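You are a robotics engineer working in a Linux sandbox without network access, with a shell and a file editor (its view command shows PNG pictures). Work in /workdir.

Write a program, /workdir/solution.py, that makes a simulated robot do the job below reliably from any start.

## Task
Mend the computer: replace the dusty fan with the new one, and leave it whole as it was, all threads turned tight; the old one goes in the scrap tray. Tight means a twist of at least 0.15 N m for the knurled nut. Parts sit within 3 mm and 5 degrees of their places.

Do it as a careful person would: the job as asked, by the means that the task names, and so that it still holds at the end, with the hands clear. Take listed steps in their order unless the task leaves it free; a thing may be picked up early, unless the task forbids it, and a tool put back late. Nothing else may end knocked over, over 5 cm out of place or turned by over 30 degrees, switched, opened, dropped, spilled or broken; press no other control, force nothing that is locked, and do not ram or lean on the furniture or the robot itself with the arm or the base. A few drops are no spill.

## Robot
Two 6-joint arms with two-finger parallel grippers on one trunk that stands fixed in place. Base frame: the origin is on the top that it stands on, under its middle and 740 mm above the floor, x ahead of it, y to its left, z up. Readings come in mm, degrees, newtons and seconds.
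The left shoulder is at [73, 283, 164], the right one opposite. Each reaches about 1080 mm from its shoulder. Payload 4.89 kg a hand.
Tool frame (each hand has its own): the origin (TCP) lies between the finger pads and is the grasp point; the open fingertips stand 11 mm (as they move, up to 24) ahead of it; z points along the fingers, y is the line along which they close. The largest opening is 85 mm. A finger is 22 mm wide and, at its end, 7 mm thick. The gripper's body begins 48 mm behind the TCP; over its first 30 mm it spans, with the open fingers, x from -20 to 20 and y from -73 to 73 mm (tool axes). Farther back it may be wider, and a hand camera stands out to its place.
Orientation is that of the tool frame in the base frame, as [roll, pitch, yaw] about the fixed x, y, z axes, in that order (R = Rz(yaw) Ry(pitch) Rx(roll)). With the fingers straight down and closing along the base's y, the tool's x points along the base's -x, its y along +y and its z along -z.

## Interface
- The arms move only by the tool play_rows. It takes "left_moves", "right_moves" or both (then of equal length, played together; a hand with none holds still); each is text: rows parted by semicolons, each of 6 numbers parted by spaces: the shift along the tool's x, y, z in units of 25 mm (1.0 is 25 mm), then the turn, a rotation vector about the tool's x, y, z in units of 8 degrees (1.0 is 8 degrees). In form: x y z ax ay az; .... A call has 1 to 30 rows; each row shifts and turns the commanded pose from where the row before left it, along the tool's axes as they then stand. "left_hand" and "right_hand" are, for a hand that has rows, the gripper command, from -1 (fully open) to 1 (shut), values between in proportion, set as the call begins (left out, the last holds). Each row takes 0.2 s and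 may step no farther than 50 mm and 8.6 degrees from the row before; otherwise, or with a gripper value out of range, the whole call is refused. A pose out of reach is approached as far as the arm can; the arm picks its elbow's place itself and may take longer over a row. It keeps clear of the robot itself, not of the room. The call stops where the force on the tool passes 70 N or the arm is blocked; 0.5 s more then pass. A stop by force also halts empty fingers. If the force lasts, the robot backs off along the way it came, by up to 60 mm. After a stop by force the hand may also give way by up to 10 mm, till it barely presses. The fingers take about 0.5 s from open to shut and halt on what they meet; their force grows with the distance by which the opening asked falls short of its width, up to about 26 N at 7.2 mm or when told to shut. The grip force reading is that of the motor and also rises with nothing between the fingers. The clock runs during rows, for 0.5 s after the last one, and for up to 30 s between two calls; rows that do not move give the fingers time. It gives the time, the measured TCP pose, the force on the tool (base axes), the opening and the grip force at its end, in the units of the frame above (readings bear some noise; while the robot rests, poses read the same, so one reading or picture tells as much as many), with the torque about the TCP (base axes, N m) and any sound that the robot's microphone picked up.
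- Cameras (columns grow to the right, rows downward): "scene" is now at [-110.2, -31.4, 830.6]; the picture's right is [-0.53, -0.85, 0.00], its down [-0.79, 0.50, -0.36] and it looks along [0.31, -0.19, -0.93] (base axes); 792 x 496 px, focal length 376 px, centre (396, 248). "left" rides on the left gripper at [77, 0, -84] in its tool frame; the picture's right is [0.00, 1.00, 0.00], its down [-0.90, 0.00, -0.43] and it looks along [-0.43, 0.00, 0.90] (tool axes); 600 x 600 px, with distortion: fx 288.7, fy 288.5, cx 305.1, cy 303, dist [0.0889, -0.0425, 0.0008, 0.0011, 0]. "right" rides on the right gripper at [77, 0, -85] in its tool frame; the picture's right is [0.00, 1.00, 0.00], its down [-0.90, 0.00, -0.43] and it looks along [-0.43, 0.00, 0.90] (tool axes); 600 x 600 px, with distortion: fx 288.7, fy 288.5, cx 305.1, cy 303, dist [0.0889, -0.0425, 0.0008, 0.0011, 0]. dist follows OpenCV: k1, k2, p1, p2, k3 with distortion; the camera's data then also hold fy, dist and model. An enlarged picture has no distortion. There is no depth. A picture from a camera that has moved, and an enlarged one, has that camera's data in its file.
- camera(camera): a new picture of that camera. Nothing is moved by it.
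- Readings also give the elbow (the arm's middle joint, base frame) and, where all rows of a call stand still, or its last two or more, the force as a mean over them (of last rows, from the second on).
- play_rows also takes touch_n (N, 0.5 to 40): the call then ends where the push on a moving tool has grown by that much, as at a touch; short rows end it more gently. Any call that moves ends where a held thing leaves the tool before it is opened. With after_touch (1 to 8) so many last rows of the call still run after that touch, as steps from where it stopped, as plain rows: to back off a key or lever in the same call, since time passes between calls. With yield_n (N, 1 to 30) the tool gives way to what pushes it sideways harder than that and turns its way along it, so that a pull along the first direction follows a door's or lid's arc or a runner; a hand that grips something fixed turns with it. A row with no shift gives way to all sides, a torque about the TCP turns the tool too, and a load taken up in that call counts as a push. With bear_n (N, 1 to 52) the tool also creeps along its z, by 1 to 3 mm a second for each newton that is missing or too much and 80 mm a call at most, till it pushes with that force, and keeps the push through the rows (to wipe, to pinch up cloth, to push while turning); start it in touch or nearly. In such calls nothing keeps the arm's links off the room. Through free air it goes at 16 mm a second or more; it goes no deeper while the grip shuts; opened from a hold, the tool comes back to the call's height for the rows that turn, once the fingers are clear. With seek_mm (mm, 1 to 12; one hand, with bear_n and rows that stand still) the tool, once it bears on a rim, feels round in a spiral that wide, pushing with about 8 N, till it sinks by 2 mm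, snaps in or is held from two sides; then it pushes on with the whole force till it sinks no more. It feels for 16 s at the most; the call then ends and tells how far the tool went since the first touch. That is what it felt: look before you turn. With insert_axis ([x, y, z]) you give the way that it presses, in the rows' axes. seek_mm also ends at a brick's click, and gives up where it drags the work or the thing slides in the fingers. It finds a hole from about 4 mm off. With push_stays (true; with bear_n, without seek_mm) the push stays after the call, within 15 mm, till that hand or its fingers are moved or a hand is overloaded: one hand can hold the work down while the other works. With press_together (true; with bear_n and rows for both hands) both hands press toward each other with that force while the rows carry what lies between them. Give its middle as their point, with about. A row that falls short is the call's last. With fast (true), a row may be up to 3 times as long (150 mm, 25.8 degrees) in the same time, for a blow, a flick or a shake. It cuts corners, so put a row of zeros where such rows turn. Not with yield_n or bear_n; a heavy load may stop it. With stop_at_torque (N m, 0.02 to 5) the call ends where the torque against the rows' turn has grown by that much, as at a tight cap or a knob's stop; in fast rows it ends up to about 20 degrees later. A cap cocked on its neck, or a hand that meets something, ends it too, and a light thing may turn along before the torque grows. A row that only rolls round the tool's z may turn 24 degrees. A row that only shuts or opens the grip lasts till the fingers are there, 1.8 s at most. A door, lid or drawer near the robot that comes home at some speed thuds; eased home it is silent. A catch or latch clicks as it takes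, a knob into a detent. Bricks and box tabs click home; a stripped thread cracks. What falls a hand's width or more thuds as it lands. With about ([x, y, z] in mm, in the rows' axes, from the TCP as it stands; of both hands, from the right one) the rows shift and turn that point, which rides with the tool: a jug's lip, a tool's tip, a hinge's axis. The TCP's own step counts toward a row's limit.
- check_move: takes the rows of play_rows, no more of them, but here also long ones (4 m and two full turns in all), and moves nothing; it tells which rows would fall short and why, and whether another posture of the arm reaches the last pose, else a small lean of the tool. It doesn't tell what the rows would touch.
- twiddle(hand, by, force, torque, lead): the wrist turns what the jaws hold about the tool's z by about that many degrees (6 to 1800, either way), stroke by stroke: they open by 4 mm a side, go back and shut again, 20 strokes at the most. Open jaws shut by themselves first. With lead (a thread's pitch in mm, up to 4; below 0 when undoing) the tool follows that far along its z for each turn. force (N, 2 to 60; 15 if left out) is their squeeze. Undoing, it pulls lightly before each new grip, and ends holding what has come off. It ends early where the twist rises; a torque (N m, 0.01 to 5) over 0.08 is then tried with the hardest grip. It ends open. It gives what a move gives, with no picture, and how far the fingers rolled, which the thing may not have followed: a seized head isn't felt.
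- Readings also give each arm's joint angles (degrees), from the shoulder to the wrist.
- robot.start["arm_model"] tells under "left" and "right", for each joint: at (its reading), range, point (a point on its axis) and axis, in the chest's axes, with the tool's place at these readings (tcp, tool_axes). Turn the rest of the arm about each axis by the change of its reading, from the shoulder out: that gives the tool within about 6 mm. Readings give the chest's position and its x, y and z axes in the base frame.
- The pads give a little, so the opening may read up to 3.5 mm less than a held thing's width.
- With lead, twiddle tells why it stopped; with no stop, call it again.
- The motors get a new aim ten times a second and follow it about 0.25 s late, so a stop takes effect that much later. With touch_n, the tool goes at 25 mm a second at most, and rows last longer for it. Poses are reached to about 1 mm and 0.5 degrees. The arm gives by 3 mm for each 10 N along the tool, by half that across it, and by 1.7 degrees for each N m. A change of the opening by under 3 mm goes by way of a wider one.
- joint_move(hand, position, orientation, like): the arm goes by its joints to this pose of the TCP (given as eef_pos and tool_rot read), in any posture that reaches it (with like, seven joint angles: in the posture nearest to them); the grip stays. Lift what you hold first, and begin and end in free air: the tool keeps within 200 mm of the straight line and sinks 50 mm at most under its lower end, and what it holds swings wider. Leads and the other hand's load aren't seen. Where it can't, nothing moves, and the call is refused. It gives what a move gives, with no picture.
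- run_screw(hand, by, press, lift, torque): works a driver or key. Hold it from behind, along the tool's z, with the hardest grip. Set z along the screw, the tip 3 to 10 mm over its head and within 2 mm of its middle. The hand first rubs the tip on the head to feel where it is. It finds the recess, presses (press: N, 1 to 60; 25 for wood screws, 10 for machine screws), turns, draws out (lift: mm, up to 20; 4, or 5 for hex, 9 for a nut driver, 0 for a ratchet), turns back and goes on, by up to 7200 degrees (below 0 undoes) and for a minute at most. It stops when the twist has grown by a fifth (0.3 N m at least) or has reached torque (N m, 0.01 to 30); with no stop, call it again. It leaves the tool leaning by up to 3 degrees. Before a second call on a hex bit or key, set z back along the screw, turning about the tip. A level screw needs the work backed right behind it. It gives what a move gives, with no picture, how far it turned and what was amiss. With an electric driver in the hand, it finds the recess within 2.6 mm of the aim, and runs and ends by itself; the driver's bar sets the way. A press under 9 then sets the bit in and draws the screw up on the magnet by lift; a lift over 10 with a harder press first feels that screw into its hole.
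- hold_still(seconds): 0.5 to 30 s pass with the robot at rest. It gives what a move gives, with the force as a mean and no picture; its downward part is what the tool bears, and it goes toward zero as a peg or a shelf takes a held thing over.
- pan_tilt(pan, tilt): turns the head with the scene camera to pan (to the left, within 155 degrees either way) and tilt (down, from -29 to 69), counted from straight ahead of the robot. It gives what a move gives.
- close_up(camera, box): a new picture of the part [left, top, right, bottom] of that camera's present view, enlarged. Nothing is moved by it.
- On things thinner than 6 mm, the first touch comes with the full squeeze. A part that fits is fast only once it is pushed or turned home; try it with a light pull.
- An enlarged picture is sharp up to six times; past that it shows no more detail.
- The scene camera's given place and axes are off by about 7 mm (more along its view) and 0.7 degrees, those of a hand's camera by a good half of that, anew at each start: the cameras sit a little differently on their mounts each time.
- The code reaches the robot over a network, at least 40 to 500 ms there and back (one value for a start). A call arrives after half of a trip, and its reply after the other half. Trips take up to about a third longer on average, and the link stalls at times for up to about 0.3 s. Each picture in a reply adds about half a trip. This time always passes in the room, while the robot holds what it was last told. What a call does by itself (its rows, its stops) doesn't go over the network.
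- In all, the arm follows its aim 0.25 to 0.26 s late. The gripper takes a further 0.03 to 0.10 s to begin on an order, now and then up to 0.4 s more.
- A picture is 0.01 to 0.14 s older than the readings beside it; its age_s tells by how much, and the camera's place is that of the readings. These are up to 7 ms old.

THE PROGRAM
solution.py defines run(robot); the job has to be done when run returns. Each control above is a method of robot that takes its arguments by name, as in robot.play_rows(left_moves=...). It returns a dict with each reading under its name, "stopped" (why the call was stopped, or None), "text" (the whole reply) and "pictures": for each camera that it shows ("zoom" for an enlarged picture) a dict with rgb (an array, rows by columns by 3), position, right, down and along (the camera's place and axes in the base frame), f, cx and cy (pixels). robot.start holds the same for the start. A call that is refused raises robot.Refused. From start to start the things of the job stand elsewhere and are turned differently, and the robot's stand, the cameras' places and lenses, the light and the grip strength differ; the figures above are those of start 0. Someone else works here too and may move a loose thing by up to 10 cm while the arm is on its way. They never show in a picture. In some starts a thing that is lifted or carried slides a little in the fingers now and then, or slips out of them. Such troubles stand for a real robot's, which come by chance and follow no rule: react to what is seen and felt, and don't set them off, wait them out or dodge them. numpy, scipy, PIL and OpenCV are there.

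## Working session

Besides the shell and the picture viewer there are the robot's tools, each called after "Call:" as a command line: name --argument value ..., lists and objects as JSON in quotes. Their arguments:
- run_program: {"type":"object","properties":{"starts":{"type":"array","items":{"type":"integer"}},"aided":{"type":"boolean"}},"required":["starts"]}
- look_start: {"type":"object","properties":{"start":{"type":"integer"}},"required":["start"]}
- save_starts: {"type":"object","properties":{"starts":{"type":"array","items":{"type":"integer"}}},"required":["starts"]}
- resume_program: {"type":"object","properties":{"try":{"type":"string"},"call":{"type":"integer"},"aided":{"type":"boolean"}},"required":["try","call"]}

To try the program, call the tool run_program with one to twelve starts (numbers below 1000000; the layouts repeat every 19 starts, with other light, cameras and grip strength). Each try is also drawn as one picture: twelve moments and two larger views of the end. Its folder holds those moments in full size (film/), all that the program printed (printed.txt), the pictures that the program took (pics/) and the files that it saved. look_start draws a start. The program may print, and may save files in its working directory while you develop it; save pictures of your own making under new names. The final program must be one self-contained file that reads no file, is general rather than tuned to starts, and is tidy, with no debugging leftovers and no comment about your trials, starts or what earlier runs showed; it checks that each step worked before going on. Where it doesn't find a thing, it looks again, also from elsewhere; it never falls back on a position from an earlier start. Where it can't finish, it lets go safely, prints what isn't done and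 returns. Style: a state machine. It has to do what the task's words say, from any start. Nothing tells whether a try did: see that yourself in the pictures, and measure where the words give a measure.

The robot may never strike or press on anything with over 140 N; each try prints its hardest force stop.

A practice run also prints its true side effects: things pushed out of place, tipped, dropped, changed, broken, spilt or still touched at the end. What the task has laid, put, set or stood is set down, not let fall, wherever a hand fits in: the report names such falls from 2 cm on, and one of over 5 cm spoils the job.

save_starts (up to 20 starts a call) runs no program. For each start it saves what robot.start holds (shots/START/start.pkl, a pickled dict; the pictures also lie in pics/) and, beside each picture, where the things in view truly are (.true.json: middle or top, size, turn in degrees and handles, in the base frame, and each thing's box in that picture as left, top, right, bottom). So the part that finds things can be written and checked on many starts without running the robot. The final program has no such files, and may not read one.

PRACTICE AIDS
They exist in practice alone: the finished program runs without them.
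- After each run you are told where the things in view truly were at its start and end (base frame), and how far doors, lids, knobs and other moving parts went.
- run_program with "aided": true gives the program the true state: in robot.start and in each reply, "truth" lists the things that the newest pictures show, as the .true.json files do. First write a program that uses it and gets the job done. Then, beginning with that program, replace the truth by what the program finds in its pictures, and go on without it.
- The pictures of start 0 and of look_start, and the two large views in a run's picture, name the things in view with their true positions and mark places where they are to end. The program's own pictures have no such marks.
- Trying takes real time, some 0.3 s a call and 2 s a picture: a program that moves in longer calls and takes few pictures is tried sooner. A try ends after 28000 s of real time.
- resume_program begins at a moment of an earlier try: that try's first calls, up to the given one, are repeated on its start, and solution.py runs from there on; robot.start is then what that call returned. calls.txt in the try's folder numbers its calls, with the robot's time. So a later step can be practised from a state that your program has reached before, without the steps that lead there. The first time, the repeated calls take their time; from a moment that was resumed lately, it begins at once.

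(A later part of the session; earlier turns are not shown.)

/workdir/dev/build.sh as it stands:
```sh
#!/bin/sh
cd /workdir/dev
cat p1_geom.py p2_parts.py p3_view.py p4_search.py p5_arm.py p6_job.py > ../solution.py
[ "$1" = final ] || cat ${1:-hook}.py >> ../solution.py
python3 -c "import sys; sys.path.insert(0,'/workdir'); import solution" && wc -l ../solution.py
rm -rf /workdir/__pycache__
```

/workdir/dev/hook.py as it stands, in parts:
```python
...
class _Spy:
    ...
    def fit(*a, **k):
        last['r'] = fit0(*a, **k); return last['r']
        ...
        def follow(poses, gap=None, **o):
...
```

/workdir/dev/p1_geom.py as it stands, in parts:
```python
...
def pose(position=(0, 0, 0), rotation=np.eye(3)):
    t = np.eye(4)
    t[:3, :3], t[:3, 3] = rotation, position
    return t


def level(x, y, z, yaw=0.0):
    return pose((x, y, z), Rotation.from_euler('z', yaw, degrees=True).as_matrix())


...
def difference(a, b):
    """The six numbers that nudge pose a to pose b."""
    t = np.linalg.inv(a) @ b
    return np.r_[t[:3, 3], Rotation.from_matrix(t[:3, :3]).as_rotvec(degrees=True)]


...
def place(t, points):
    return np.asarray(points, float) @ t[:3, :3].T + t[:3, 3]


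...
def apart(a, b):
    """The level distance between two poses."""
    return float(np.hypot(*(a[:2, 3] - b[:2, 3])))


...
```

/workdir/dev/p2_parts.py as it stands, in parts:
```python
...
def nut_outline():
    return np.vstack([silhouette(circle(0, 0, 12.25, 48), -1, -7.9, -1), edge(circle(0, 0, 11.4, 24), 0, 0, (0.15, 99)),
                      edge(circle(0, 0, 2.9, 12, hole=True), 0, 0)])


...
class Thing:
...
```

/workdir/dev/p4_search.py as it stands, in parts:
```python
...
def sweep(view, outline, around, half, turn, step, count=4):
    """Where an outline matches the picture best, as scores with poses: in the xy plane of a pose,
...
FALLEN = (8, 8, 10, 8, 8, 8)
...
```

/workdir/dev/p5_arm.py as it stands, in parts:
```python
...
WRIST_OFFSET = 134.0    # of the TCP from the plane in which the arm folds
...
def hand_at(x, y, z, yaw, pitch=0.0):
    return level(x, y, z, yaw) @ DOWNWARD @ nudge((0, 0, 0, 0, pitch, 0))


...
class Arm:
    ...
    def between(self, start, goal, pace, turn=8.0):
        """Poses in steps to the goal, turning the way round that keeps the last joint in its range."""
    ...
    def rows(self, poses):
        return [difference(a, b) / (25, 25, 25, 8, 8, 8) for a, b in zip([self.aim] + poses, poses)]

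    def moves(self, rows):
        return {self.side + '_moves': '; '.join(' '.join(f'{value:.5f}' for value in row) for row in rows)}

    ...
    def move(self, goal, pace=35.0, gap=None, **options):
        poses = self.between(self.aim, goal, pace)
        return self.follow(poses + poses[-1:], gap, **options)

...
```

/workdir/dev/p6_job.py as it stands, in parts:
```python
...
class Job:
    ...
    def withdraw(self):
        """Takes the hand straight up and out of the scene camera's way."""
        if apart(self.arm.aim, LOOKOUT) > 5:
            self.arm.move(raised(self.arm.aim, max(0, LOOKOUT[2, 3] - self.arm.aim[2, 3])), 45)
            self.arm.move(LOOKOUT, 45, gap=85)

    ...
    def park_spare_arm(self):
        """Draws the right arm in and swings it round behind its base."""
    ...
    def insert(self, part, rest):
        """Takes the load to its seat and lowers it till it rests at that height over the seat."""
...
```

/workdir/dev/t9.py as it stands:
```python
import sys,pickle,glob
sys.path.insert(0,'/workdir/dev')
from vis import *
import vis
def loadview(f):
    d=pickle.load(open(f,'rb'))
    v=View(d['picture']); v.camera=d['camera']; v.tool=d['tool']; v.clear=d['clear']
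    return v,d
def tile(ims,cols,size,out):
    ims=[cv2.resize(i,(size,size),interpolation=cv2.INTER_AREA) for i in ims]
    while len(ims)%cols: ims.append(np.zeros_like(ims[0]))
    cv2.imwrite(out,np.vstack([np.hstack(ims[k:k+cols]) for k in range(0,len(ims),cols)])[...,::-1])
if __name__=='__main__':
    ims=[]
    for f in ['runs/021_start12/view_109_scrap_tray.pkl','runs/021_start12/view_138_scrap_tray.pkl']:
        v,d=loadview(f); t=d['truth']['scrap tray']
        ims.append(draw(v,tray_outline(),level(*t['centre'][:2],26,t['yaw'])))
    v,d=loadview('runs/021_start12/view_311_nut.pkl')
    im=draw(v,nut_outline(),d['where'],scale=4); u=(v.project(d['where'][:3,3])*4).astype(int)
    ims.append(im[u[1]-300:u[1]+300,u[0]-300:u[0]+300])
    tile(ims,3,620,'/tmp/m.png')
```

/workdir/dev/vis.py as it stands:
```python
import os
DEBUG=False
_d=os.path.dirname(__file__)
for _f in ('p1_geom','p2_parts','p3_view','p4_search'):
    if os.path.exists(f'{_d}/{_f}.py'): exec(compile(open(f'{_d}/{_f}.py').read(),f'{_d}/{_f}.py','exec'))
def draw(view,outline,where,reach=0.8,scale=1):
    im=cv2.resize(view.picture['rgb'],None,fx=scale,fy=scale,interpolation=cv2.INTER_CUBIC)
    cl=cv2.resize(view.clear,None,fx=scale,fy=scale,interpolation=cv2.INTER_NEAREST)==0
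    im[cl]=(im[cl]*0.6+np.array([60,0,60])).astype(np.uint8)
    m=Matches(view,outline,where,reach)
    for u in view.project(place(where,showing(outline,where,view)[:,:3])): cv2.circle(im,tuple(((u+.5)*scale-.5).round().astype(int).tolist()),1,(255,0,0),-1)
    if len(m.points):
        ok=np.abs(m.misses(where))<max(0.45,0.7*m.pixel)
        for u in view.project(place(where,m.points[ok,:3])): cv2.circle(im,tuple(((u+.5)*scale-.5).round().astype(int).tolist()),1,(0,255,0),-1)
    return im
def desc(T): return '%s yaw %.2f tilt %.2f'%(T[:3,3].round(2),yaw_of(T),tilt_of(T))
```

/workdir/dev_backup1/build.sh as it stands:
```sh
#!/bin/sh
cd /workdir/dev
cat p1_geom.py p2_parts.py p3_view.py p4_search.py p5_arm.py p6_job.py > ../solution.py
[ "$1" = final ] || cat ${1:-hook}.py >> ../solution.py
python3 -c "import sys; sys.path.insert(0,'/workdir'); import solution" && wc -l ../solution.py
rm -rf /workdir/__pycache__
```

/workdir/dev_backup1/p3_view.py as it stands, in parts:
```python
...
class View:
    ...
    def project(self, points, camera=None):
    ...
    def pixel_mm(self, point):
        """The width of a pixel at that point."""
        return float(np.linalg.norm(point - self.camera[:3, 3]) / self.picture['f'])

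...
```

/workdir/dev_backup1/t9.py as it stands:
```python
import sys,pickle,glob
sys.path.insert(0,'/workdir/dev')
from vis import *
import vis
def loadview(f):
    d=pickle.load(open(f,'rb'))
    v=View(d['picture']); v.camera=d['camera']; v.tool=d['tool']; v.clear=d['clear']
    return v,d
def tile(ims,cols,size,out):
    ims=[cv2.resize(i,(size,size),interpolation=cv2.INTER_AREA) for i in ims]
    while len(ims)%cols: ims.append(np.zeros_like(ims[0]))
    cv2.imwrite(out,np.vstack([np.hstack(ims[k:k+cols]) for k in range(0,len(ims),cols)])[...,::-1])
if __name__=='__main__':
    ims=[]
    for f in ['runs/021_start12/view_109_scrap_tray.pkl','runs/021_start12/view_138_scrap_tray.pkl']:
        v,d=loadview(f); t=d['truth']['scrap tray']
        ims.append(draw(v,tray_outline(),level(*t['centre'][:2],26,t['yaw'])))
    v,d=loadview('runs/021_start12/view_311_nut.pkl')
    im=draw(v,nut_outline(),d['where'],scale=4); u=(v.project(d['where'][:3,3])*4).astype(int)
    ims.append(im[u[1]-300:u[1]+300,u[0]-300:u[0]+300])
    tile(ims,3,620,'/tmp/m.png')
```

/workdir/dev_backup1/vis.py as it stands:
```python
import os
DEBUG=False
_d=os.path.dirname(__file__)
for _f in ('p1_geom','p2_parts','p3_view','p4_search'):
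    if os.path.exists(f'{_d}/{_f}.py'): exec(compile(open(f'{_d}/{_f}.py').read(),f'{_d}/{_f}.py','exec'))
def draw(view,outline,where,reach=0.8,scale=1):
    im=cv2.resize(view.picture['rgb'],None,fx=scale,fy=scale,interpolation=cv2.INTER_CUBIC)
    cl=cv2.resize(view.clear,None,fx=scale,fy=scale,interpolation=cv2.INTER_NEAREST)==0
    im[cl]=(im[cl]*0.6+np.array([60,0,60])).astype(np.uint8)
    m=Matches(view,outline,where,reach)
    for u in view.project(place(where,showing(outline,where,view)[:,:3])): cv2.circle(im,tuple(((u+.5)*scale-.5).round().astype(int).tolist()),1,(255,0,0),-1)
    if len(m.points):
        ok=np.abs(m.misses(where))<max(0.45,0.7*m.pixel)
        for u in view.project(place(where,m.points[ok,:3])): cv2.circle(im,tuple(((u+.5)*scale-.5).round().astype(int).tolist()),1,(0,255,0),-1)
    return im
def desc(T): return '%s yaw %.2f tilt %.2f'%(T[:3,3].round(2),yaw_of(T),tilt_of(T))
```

View /workdir/runs/023_start112/film.png

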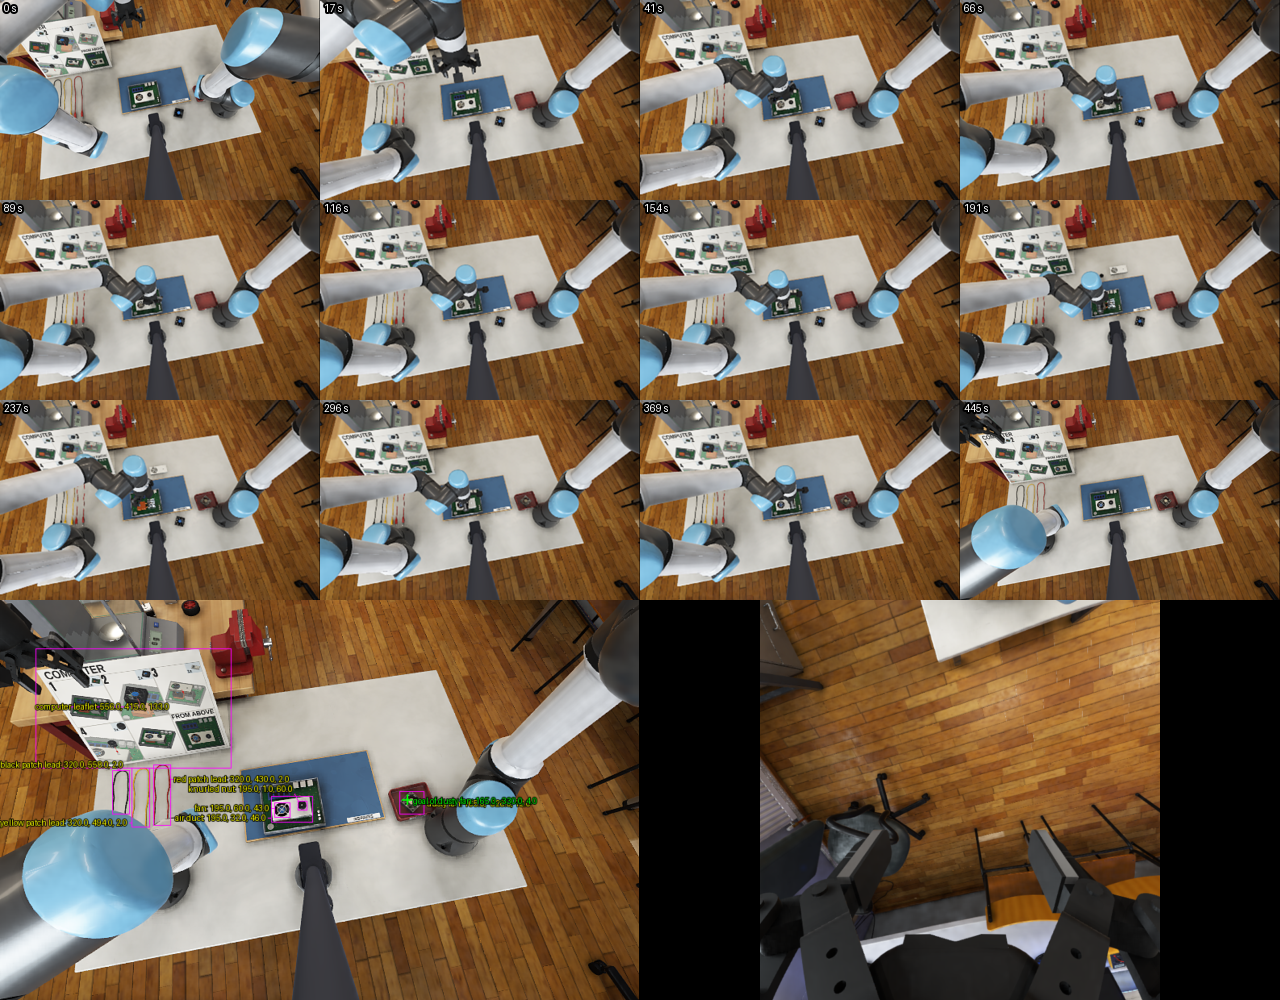

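```bash
cd /workdir/dev; cat > park.py <<'E'


def run(robot):
    import re
    job = Job(robot); arm, sp = job.arm, job.spare
    job.park_spare_arm(); job.withdraw()
    arm.move(hand_at(330, -150, 200, 120))
    def table(tag):
        print(tag, 'elbow', robot.hold_still(seconds=0.5)['right_elbow'])
        for x, y in ((165, -330), (130, -330), (100, -280), (165, -380), (230, -420), (120, -230)):
            s = '  %-12s' % str((x, y))
            for yaw in (0, 30, 60, 90, 120, 150, 180, 210, 240):
                ps = [hand_at(x, y, z, yaw) for z in (28, 60, 90, 130, 180)]
                lead = arm.between(arm.aim, hand_at(300, -200, 60, yaw), 150, 45)
                out = ''
                t = robot.check_move(**arm.moves(arm.rows(lead + ps)))['text']
                m = re.search(r'short: row ([\d, ]+)', t)
                bad = [int(k) - len(lead) for k in m.group(1).replace(',', ' ').split()] if m else []
                s += ' %3d:%s' % (yaw, ''.join('x' if k + 1 in bad else '.' for k in range(5)))
            print(s)
    table('now')
    for heading, r, z in ((-135, 600, 650), (-165, 600, 650), (-165, 380, 600), (-165, 480, 750)):
        h0 = sp.heading(sp.pose); tucked = np.linalg.inv(level(*sp.base, 0, h0)) @ sp.aim
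        sp.follow([level(*sp.base, 0, a) @ tucked for a in np.linspace(h0, heading, 8)[1:]])
        goal = pose(place(level(*sp.base, 0, heading), (r, WRIST_OFFSET, z)), sp.aim[:3, :3])
        try: sp.move(goal, 45)
        except Setback as e: print(e)
        table(str((heading, r, z)) + str(robot.hold_still(seconds=0.5)['right_joint angles']))
    print(' ' * 3200)
E
./build.sh park
```

```text
1333 ../solution.py
```

Call:
run_program --starts '[17]' --aided true

```text
start 17: the program ran to its end; ended at 53 s after 292 calls; force stops 0; side effects: none; picture: runs/024_start17/film.png
truly, at the start (base frame, mm): fan middle [70.0, -147.0, 8.0], turned 64.0 degrees; air duct middle [196.0, 32.0, 46.0], turned -90.0 degrees; knurled nut middle [196.0, 0.0, 60.0], turned -90.0 degrees; dusty fan middle [196.0, 60.0, 43.0], turned -90.0 degrees; vice jaw middle [790.0, 100.0, 130.0], slid to -0.0 (shut 0.0, open 80.0); vice screw bar middle [790.0, 25.0, 106.0], turned to 0.0 degrees (shut 0.0, open 200.0); scrap tray middle [165.0, -330.0, 13.0], turned -87.0 degrees; computer leaflet middle [556.0, 415.0, 133.0], turned -90.0 degrees
truly, at the end (base frame, mm): fan middle [70.0, -147.0, 8.0], turned 64.0 degrees; air duct middle [196.0, 32.0, 46.0], turned -90.0 degrees; knurled nut middle [196.0, 0.0, 60.0], turned -90.0 degrees; dusty fan middle [196.0, 60.0, 43.0], turned -90.0 degrees; scrap tray top [165.0, -330.0, 4.0], turned -87.0 degrees; repair board middle [249.0, -30.0, 5.0], turned -90.0 degrees; class computer middle [214.0, 30.0, 37.0], turned -90.0 degrees; scrap tray middle [165.0, -330.0, 13.0], turned -87.0 degrees
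truly, parts that move: vice jaw slides from 0 (shut) to 80 (open) mm: -0 at the start, -0 to -0 on the way, -0 at the end; vice screw bar turns from 0 (shut) to 200 (open) degrees: 0 at the start, 0 to 0 on the way, 0 at the end
```

```bash
cd /workdir; cat runs/024_start17/printed.txt | cut -c1-200
```

```text
now elbow [79.6, -411.8, 590.3]
  (165, -330)    0:x....  30:.xxxx  60:..xxx  90:xxxxx 120:xxxxx 150:xxxxx 180:x...x 210:xxxxx 240:xxxxx
  (130, -330)    0:xxxxx  30:xxxxx  60:xxxxx  90:xxxxx 120:xxxxx 150:xxxxx 180:xxxxx 210:xxxxx 240:xxxxx
  (100, -280)    0:xxxxx  30:x....  60:.....  90:..... 120:xx... 150:xxxxx 180:xxxxx 210:x.... 240:xxxxx
  (165, -380)    0:xxxxx  30:xxxxx  60:xxxxx  90:xxxxx 120:xxxxx 150:xxxxx 180:xxxxx 210:xxxxx 240:xxxxx
  (230, -420)    0:xxxxx  30:xxxxx  60:xxxxx  90:xxxxx 120:xxxxx 150:xxxxx 180:xxxxx 210:xxxxx 240:xxxxx
  (120, -230)    0:.....  30:.....  60:.....  90:..... 120:..... 150:..... 180:..... 210:..... 240:.....
a pose is out of reach
(-135, 600, 650)[-135.2, 29.6, 0.0, 1.4, 31.1, 89.8, -10.4] elbow [-87.6, -574.0, 535.5]
  (165, -330)    0:x....  30:.xxxx  60:.xxxx  90:xxxxx 120:xxxxx 150:xxxxx 180:x...x 210:xxxxx 240:xxxxx
  (130, -330)    0:xxxxx  30:xxxxx  60:xxxxx  90:xxxxx 120:xxxxx 150:xxxxx 180:xxxxx 210:xxxxx 240:xxxxx
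  (100, -280)    0:xxxxx  30:x....  60:.....  90:..... 120:xx... 150:xxxxx 180:xxxxx 210:x.... 240:xxxxx
  (165, -380)    0:xxxxx  30:xxxxx  60:xxxxx  90:xxxxx 120:xxxxx 150:xxxxx 180:xxxxx 210:xxxxx 240:xxxxx
  (230, -420)    0:xxxxx  30:xxxxx  60:xxxxx  90:xxxxx 120:xxxxx 150:xxxxx 180:xxxxx 210:xxxxx 240:xxxxx
  (120, -230)    0:.....  30:.....  60:.....  90:..... 120:..... 150:..... 180:..... 210:..... 240:.....
a pose is out of reach
(-165, 600, 650)[-165.3, 29.0, 0.0, 2.8, 32.1, 89.9, -10.7] elbow [-136.5, -480.3, 535.9]
  (165, -330)    0:x....  30:.....  60:.....  90:xxxxx 120:xxxxx 150:xxxxx 180:x.... 210:xxxxx 240:xxxxx
  (130, -330)    0:xxxxx  30:xxxxx  60:xxxxx  90:xxxxx 120:xxxxx 150:xxxxx 180:xxxxx 210:xxxxx 240:xxxxx
  (100, -280)    0:xxxx.  30:x....  60:.....  90:..... 120:xx... 150:xxxxx 180:xxxxx 210:x.... 240:xxxxx
  (165, -380)    0:xxxxx  30:xxxxx  60:xxxxx  90:xxxxx 120:xxxxx 150:xxxxx 180:xxxxx 210:xxxxx 240:xxxxx
  (230, -420)    0:.....  30:.....  60:.....  90:x.... 120:x.... 150:..... 180:xxxxx 210:.xxxx 240:.....
  (120, -230)    0:.....  30:.....  60:.....  90:..... 120:..... 150:..... 180:..... 210:..... 240:.....
(-165, 380, 600)[-165.1, -2.7, 0.0, 52.6, 50.2, 89.9, -10.5] elbow [82.9, -425.5, 588.4]
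  (165, -330)    0:x....  30:.....  60:.....  90:xxxxx 120:xxxxx 150:xxxxx 180:x.... 210:xxxxx 240:xxxxx
  (130, -330)    0:xxxxx  30:xxxxx  60:xxxxx  90:xxxxx 120:xxxxx 150:xxxxx 180:xxxxx 210:xxxxx 240:xxxxx
  (100, -280)    0:xxxxx  30:x....  60:.....  90:..... 120:xx... 150:xxxxx 180:xxxxx 210:x.... 240:xxxxx
  (165, -380)    0:xxxxx  30:xxxxx  60:xxxxx  90:xxxxx 120:xxxxx 150:xxxxx 180:xxxxx 210:xxxxx 240:xxxxx
  (230, -420)    0:.....  30:.....  60:.....  90:x.... 120:x.... 150:..... 180:xxxxx 210:.xxxx 240:.....
  (120, -230)    0:.....  30:.....  60:.....  90:..... 120:..... 150:..... 180:..... 210:..... 240:.....
a pose is out of reach
(-165, 480, 750)[-164.9, 22.5, 0.0, 2.1, 25.0, 89.9, -10.3] elbow [-96.0, -470.3, 557.9]
  (165, -330)    0:x....  30:.....  60:.....  90:xxxxx 120:xxxxx 150:xxxxx 180:x.... 210:xxxxx 240:xxxxx
  (130, -330)    0:xxxxx  30:xxxxx  60:xxxxx  90:xxxxx 120:xxxxx 150:xxxxx 180:xxxxx 210:xxxxx 240:xxxxx
  (100, -280)    0:xxxxx  30:x....  60:.....  90:..... 120:xx... 150:xxxxx 180:xxxxx 210:x.... 240:xxxxx
  (165, -380)    0:xxxxx  30:xxxxx  60:xxxxx  90:xxxxx 120:xxxxx 150:xxxxx 180:xxxxx 210:xxxxx 240:xxxxx
  (230, -420)    0:.....  30:.....  60:.....  90:x.... 120:x.... 150:..... 180:xxxxx 210:.xxxx 240:.....
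  (120, -230)    0:.....  30:.....  60:.....  90:..... 120:..... 150:..... 180:..... 210:..... 240:.....
                                                                                                                                                                                                        
```

```bash
cd /workdir; awk '/^FALLEN/{f++} f==1||f==2' runs/022_start103/printed.txt | grep -v "see duct ok.*share 0.[5-7]" | cut -c1-200 | head -48; ls runs/022_start103/*.pkl runs/022_start10[12]/fallen*nut* runs/022_start101/fallen*new* | head -30 | xargs
```

```text
FALLEN duct [261.8  99.5  41.9] yaw -89.4 tilt 6.4 | true ([262.0, 100.0, 35.0], -90.0, 6) [ 32.3  68.2 -18.5] 13s
      #107 t=186 rows4  -> [262.1, 99.1, 119.2] [-179.9, 0.2, -90.8] F[0.1, 0.2, -0.3] Tz-0.02 gap 85.1 j6 126 
      #108 close_up {'camera': 'left', 'box': [131, 105, 461, 435]}
    see duct ok: [261.7  99.6  42.1] yaw -89.4 tilt 5.9 share 0.95 n 155 | true [262.0, 100.0, 35.0] -90.0 tilt 6
      #109 t=188 rows3 {'left_hand': -0.6941176470588235} -> [261.5, 97.6, 110.3] [-177.3, 5.4, -89.4] F[-0.2, 0.0, 0.4] Tz0.02 gap 71.9 j6 132 
      #110 t=190 rows10 {'touch_n': 6} -> [261.7, 97.9, 63.2] [-177.4, 5.4, -89.5] F[0.2, -0.6, 2.6] Tz0.02 gap 72.4 j6 132 
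      #111 close_up {'camera': 'left', 'box': [128, 133, 478, 483]}
    see duct ok: [261.9  99.6  41.5] yaw -89.3 tilt 6.1 share 0.98 n 174 | true [262.0, 100.0, 35.0] -90.0 tilt 6
      #112 t=191 rows2  -> [261.9, 97.8, 62.6] [-177.5, 5.4, -89.5] F[1.0, 0.2, 2.0] Tz-0.05 gap 72.4 j6 132 
      #113 t=192 rows2  -> [261.1, 97.8, 62.2] [-177.5, 5.4, -89.5] F[0.6, 0.1, 2.3] Tz-0.04 gap 72.4 j6 132 
      #114 t=194 rows6 {'touch_n': 6} -> [261.4, 97.8, 62.0] [-177.9, 5.3, -89.6] F[1.4, 0.6, 1.3] Tz0.00 gap 71.8 j6 131 ['stopped in row 3 (left hand): the force on the tool changed by as much as wa
      #115 close_up {'camera': 'left', 'box': [123, 134, 475, 486]}
    see duct ok: [261.7  99.5  41.5] yaw -89.3 tilt 6.2 share 0.98 n 155 | true [262.0, 100.0, 35.0] -90.0 tilt 6
Trying to put the duct aside: the fingers find no room beside the duct.
      #116 t=195 rows3 {'left_hand': -0.9717647058823529} -> [260.9, 97.1, 62.9] [-177.7, 5.8, -89.2] F[0.9, 1.0, 2.0] Tz-0.01 gap 84.4 j6 132 
      #117 t=197 rows6  -> [259.5, 97.6, 109.7] [-177.5, 5.6, -89.1] F[-1.1, 0.2, 0.6] Tz0.00 gap 84.1 j6 132 
      #118 t=198 rows3 {'left_hand': -1.0} -> [259.5, 97.6, 109.6] [-177.5, 5.6, -89.1] F[-0.2, 0.1, -0.1] Tz-0.01 gap 84.1 j6 132 
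== STOW_DUCT after call 118 t=198
      #119 t=200 rows5  -> [260.5, 138.7, 153.3] [-179.7, 0.1, -89.3] F[-0.6, 0.4, -0.1] Tz-0.02 gap 84.1 j6 123 
      #120 close_up {'camera': 'left', 'box': [75, 0, 535, 460]}
    see duct ok: [261.7  99.6  42.2] yaw -89.4 tilt 6.1 share 0.98 n 174 | true [262.0, 100.0, 35.0] -90.0 tilt 6
FALLEN duct [261.7  99.6  42.2] yaw -89.4 tilt 6.1 | true ([262.0, 100.0, 35.0], -90.0, 6) [ 32.3  68.2 -18.5] 15s
      #121 t=216 rows4  -> [262.1, 97.6, 119.8] [-179.7, 0.3, -89.3] F[0.4, -0.5, -0.2] Tz0.00 gap 84.1 j6 128 
      #122 close_up {'camera': 'left', 'box': [139, 108, 464, 433]}
    see duct ok: [261.6  99.7  41.8] yaw -89.4 tilt 6.0 share 0.94 n 155 | true [262.0, 100.0, 35.0] -90.0 tilt 6
      #123 t=218 rows3 {'left_hand': -0.6941176470588235} -> [260.2, 95.8, 110.4] [-177.0, 5.5, -89.2] F[0.5, -0.4, 0.7] Tz0.00 gap 71.8 j6 132 
      #124 t=221 rows10 {'touch_n': 6} -> [260.1, 96.9, 64.9] [-177.2, 5.4, -89.2] F[0.2, 0.6, 2.5] Tz0.00 gap 72.5 j6 132 
      #125 close_up {'camera': 'left', 'box': [127, 136, 472, 480]}
    see duct ok: [261.7  99.7  41.7] yaw -89.3 tilt 6.1 share 0.95 n 174 | true [262.0, 100.0, 35.0] -90.0 tilt 6
      #126 t=222 rows2  -> [260.3, 97.2, 62.3] [-177.4, 5.3, -89.2] F[0.6, -1.7, 4.7] Tz0.05 gap 72.5 j6 132 
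      #127 t=223 rows2  -> [261.7, 97.0, 62.4] [-177.5, 5.3, -89.2] F[-0.1, -1.4, 6.6] Tz0.02 gap 73.0 j6 132 
      #128 t=224 rows2  -> [260.4, 97.2, 62.3] [-177.4, 5.4, -88.9] F[0.5, -2.5, 6.9] Tz0.11 gap 73.0 j6 132 
      #129 t=225 rows2  -> [260.9, 97.7, 62.1] [-177.4, 5.3, -88.8] F[0.2, -3.9, 6.9] Tz0.16 gap 73.0 j6 132 
      #130 t=226 rows6 {'touch_n': 6} -> [261.6, 97.6, 62.0] [-177.8, 5.3, -88.9] F[1.0, -0.9, 1.7] Tz0.04 gap 71.9 j6 132 ['stopped in row 3 (left hand): the force on the tool changed by as much as w
      #131 close_up {'camera': 'left', 'box': [127, 133, 480, 486]}
    see duct ok: [261.5  99.5  41.5] yaw -89.4 tilt 6.1 share 0.97 n 174 | true [262.0, 100.0, 35.0] -90.0 tilt 6
Trying to put the duct aside: the fingers find no room beside the duct.
      #132 t=228 rows3 {'left_hand': -0.9741176470588238} -> [261.9, 98.6, 62.3] [-177.1, 5.7, -88.8] F[1.4, 0.8, 0.4] Tz0.00 gap 84.5 j6 132 
      #133 t=229 rows6  -> [260.8, 98.7, 111.1] [-177.1, 5.7, -88.8] F[1.2, 0.2, -0.1] Tz0.00 gap 84.3 j6 133 
      #134 t=230 rows3 {'left_hand': -1.0} -> [260.8, 98.7, 111.0] [-177.1, 5.7, -88.8] F[0.8, -0.2, 0.5] Tz0.00 gap 84.3 j6 133 
== STOW_DUCT after call 134 t=230
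      #135 t=232 rows5  -> [258.5, 139.1, 154.3] [-179.1, 0.3, -88.9] F[-0.2, 0.1, 0.3] Tz0.02 gap 84.3 j6 123 
      #136 close_up {'camera': 'left', 'box': [77, 0, 537, 460]}
    see duct ok: [261.4  99.7  42.5] yaw -89.4 tilt 6.3 share 1.00 n 174 | true [262.0, 100.0, 35.0] -90.0 tilt 6
runs/022_start101/fallen_088_nut.pkl runs/022_start101/fallen_098_nut.pkl runs/022_start101/fallen_113_nut.pkl runs/022_start101/fallen_123_nut.pkl runs/022_start101/fallen_133_nut.pkl runs/022_start101/fallen_143_nut.pkl runs/022_start101/fallen_148_nut.pkl runs/022_start101/fallen_284_new_fan.pkl runs/022_start101/fallen_286_new_fan.pkl runs/022_start101/fallen_288_new_fan.pkl runs/022_start101/fallen_315_new_fan.pkl runs/022_start101/fallen_317_new_fan.pkl runs/022_start101/fallen_319_new_fan.pkl runs/022_start101/fallen_346_new_fan.pkl runs/022_start101/fallen_348_new_fan.pkl runs/022_start101/fallen_350_new_fan.pkl runs/022_start101/fallen_377_new_fan.pkl runs/022_start101/fallen_379_new_fan.pkl runs/022_start101/fallen_381_new_fan.pkl runs/022_start101/fallen_408_new_fan.pkl runs/022_start101/fallen_410_new_fan.pkl runs/022_start101/fallen_412_new_fan.pkl runs/022_start101/fallen_439_new_fan.pkl runs/022_start101/fallen_441_new_fan.pkl runs/022_start101/fallen_443_new_fan.pkl runs/022_start101/fallen_470_new_fan.pkl runs/022_start101/fallen_472_new_fan.pkl runs/022_start101/fallen_474_new_fan.pkl runs/022_start102/fallen_083_nut.pkl runs/022_start102/fallen_088_nut.pkl
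```

```bash
cd /workdir; ls runs/022_start103/pics | sed -n '25,50p' | xargs; cat > dev/t15.py <<'E'
import sys; sys.path.insert(0,'/workdir/dev')
from t9 import *
ims=[]
for f in ['runs/022_start103/fallen_106_duct.pkl','runs/022_start101/fallen_088_nut.pkl','runs/022_start101/fallen_284_new_fan.pkl']:
    g=glob.glob(f) or sorted(glob.glob(f.split('fallen')[0]+'fallen*'))
    v,d=loadview(g[0]); ims.append((255*(v.picture['rgb']/255.)**0.7).astype(np.uint8))
tile(ims,3,640,'/tmp/m.png')
E
python3 dev/t15.py
```

```text
052_zoom.json 052_zoom.png 058_zoom.json 058_zoom.png 066_zoom.json 066_zoom.png 073_zoom.json 073_zoom.png 082_zoom.json 082_zoom.png 090_zoom.json 090_zoom.png 099_zoom.json 099_zoom.png 114_zoom.json 114_zoom.png 117_zoom.json 117_zoom.png 121_zoom.json 121_zoom.png 126_zoom.json 126_zoom.png 142_zoom.json 142_zoom.png 146_zoom.json 146_zoom.png
```

View /tmp/m.png

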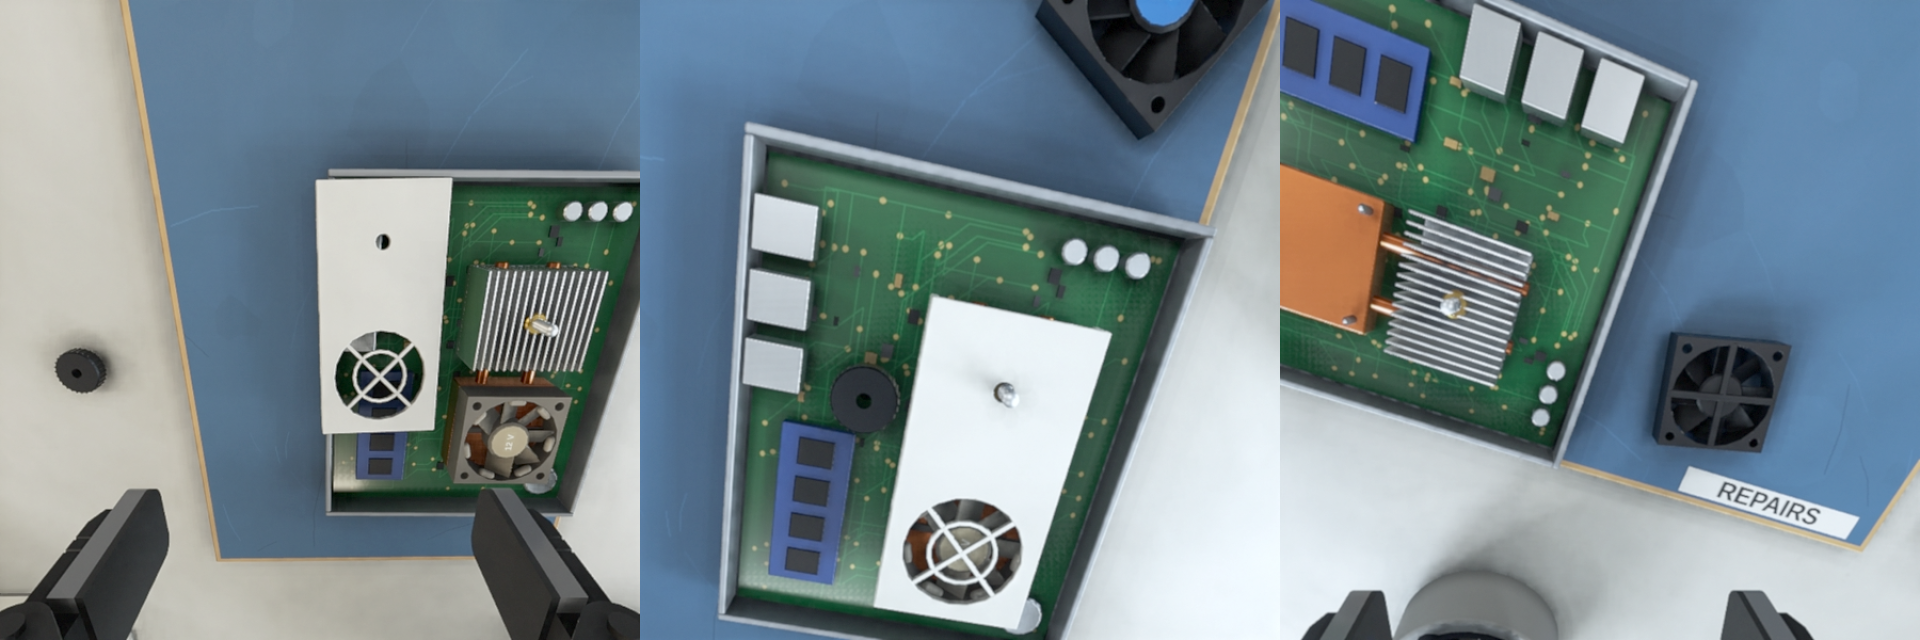

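```bash
cd /workdir; cat > dev/t16.py <<'E'
import sys; sys.path.insert(0,'/workdir/dev')
from t9 import *
np.set_printoptions(suppress=True,precision=1,linewidth=200)
nut=Thing('nut', nut_outline(), looks_like_nut, (25, 25, 14), 0)
ims=[]
for f in sorted(glob.glob('runs/022_start10[12]/fallen*nut.pkl')):
    v,d=loadview(f); t=d['truth']['knurled nut']; w0=level(*t['centre'][:2],t['centre'][2]+7)
    s=f[9:28]
    w,sh,n=fit(v,nut.outline,w0,FALLEN,(3,1.5,.8)); s+=' true-> %s %.2f n%d'%(difference(w0,w)[:5],sh,n)
    g=sweep(v,nut.outline,level(*d['where'][:2,3],w0[2,3]),60,0,1.2,2)
    s+=' sweep '+str([('%.2f'%a,round(apart(b,w0))) for a,b in g])
    print(s,d['heights'])
    im=draw(v,nut.outline,w0,scale=3); u=(v.project(w0[:3,3])*3).astype(int); r=int(25/v.pixel_mm(w0[:3,3])*3)
    im=im[max(0,u[1]-r):u[1]+r,max(0,u[0]-r):u[0]+r]
    if im.size: ims.append((255*(im/255.)**0.7).astype(np.uint8))
tile(ims[:10],5,380,'/tmp/m.png')
E
python3 dev/t16.py
```

```text
start101/fallen_088 true-> [ 0.3  0.6 -4.2  9.8 -1.4] 0.80 n60 sweep [('0.34', 10), ('0.33', 75)] [14.2 28.2 42.2 56.2 70.2]
start101/fallen_098 true-> [ 0.1  0.5 -2.1 11.8  1.1] 0.73 n60 sweep [('0.32', 11), ('0.32', 19)] [14.2 28.2 42.2 56.2 70.2]
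start101/fallen_113 true-> [ 0.5  0.2 -3.6  5.  -5.9] 0.67 n60 sweep [('0.39', 94), ('0.37', 108)] [14.2 28.2 42.2 56.2 70.2]
start101/fallen_123 true-> [ 0.8 -0.2 -3.4  2.7 -7.9] 0.88 n60 sweep [('0.32', 10), ('0.32', 58)] [14.2 28.2 42.2 56.2 70.2]
start101/fallen_133 true-> [  1.2  -0.7  -4.   -5.6 -17.4] 0.73 n60 sweep [('0.40', 63), ('0.38', 106)] [14.2 28.2 42.2 56.2 70.2]
start101/fallen_143 true-> [ 0.8 -0.4 -2.1  0.5 -1. ] 0.97 n60 sweep [('0.42', 6), ('0.39', 108)] [14.2 28.2 42.2 56.2 70.2]
start101/fallen_148 true-> [ 0.3 -0.1  0.5  0.8  0.4] 0.90 n69 sweep [('0.59', 1), ('0.33', 9)] [14.2 28.2 42.2 56.2 70.2]
start102/fallen_083 true-> [ 0.2  0.8 -3.4  8.9 -4.3] 0.77 n60 sweep [('0.34', 21), ('0.34', 19)] [14.8 28.8 42.8 56.8 70.8]
start102/fallen_088 true-> [-0.1  0.  -0.6 -3.4 -0.3] 0.82 n60 sweep [('0.50', 87), ('0.42', 22)] [14.8 28.8 42.8 56.8 70.8]
start102/fallen_111 true-> [-0.5  0.1 -1.3 -0.   7.5] 0.83 n60 sweep [('0.39', 10), ('0.36', 37)] [14.8 28.8 42.8 56.8 70.8]
start102/fallen_121 true-> [-0.   0.2 -1.8 -3.4 -8. ] 0.85 n60 sweep [('0.41', 81), ('0.32', 80)] [14.8 28.8 42.8 56.8 70.8]
start102/fallen_132 true-> [  0.1   0.3  -0.3  -6.7 -15.6] 0.70 n60 sweep [('0.37', 10), ('0.30', 122)] [14.8 28.8 42.8 56.8 70.8]
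start102/fallen_137 true-> [-0.4 -0.8 -3.2 -8.9 -0. ] 0.97 n60 sweep [('0.41', 102), ('0.36', 6)] [14.8 28.8 42.8 56.8 70.8]
```

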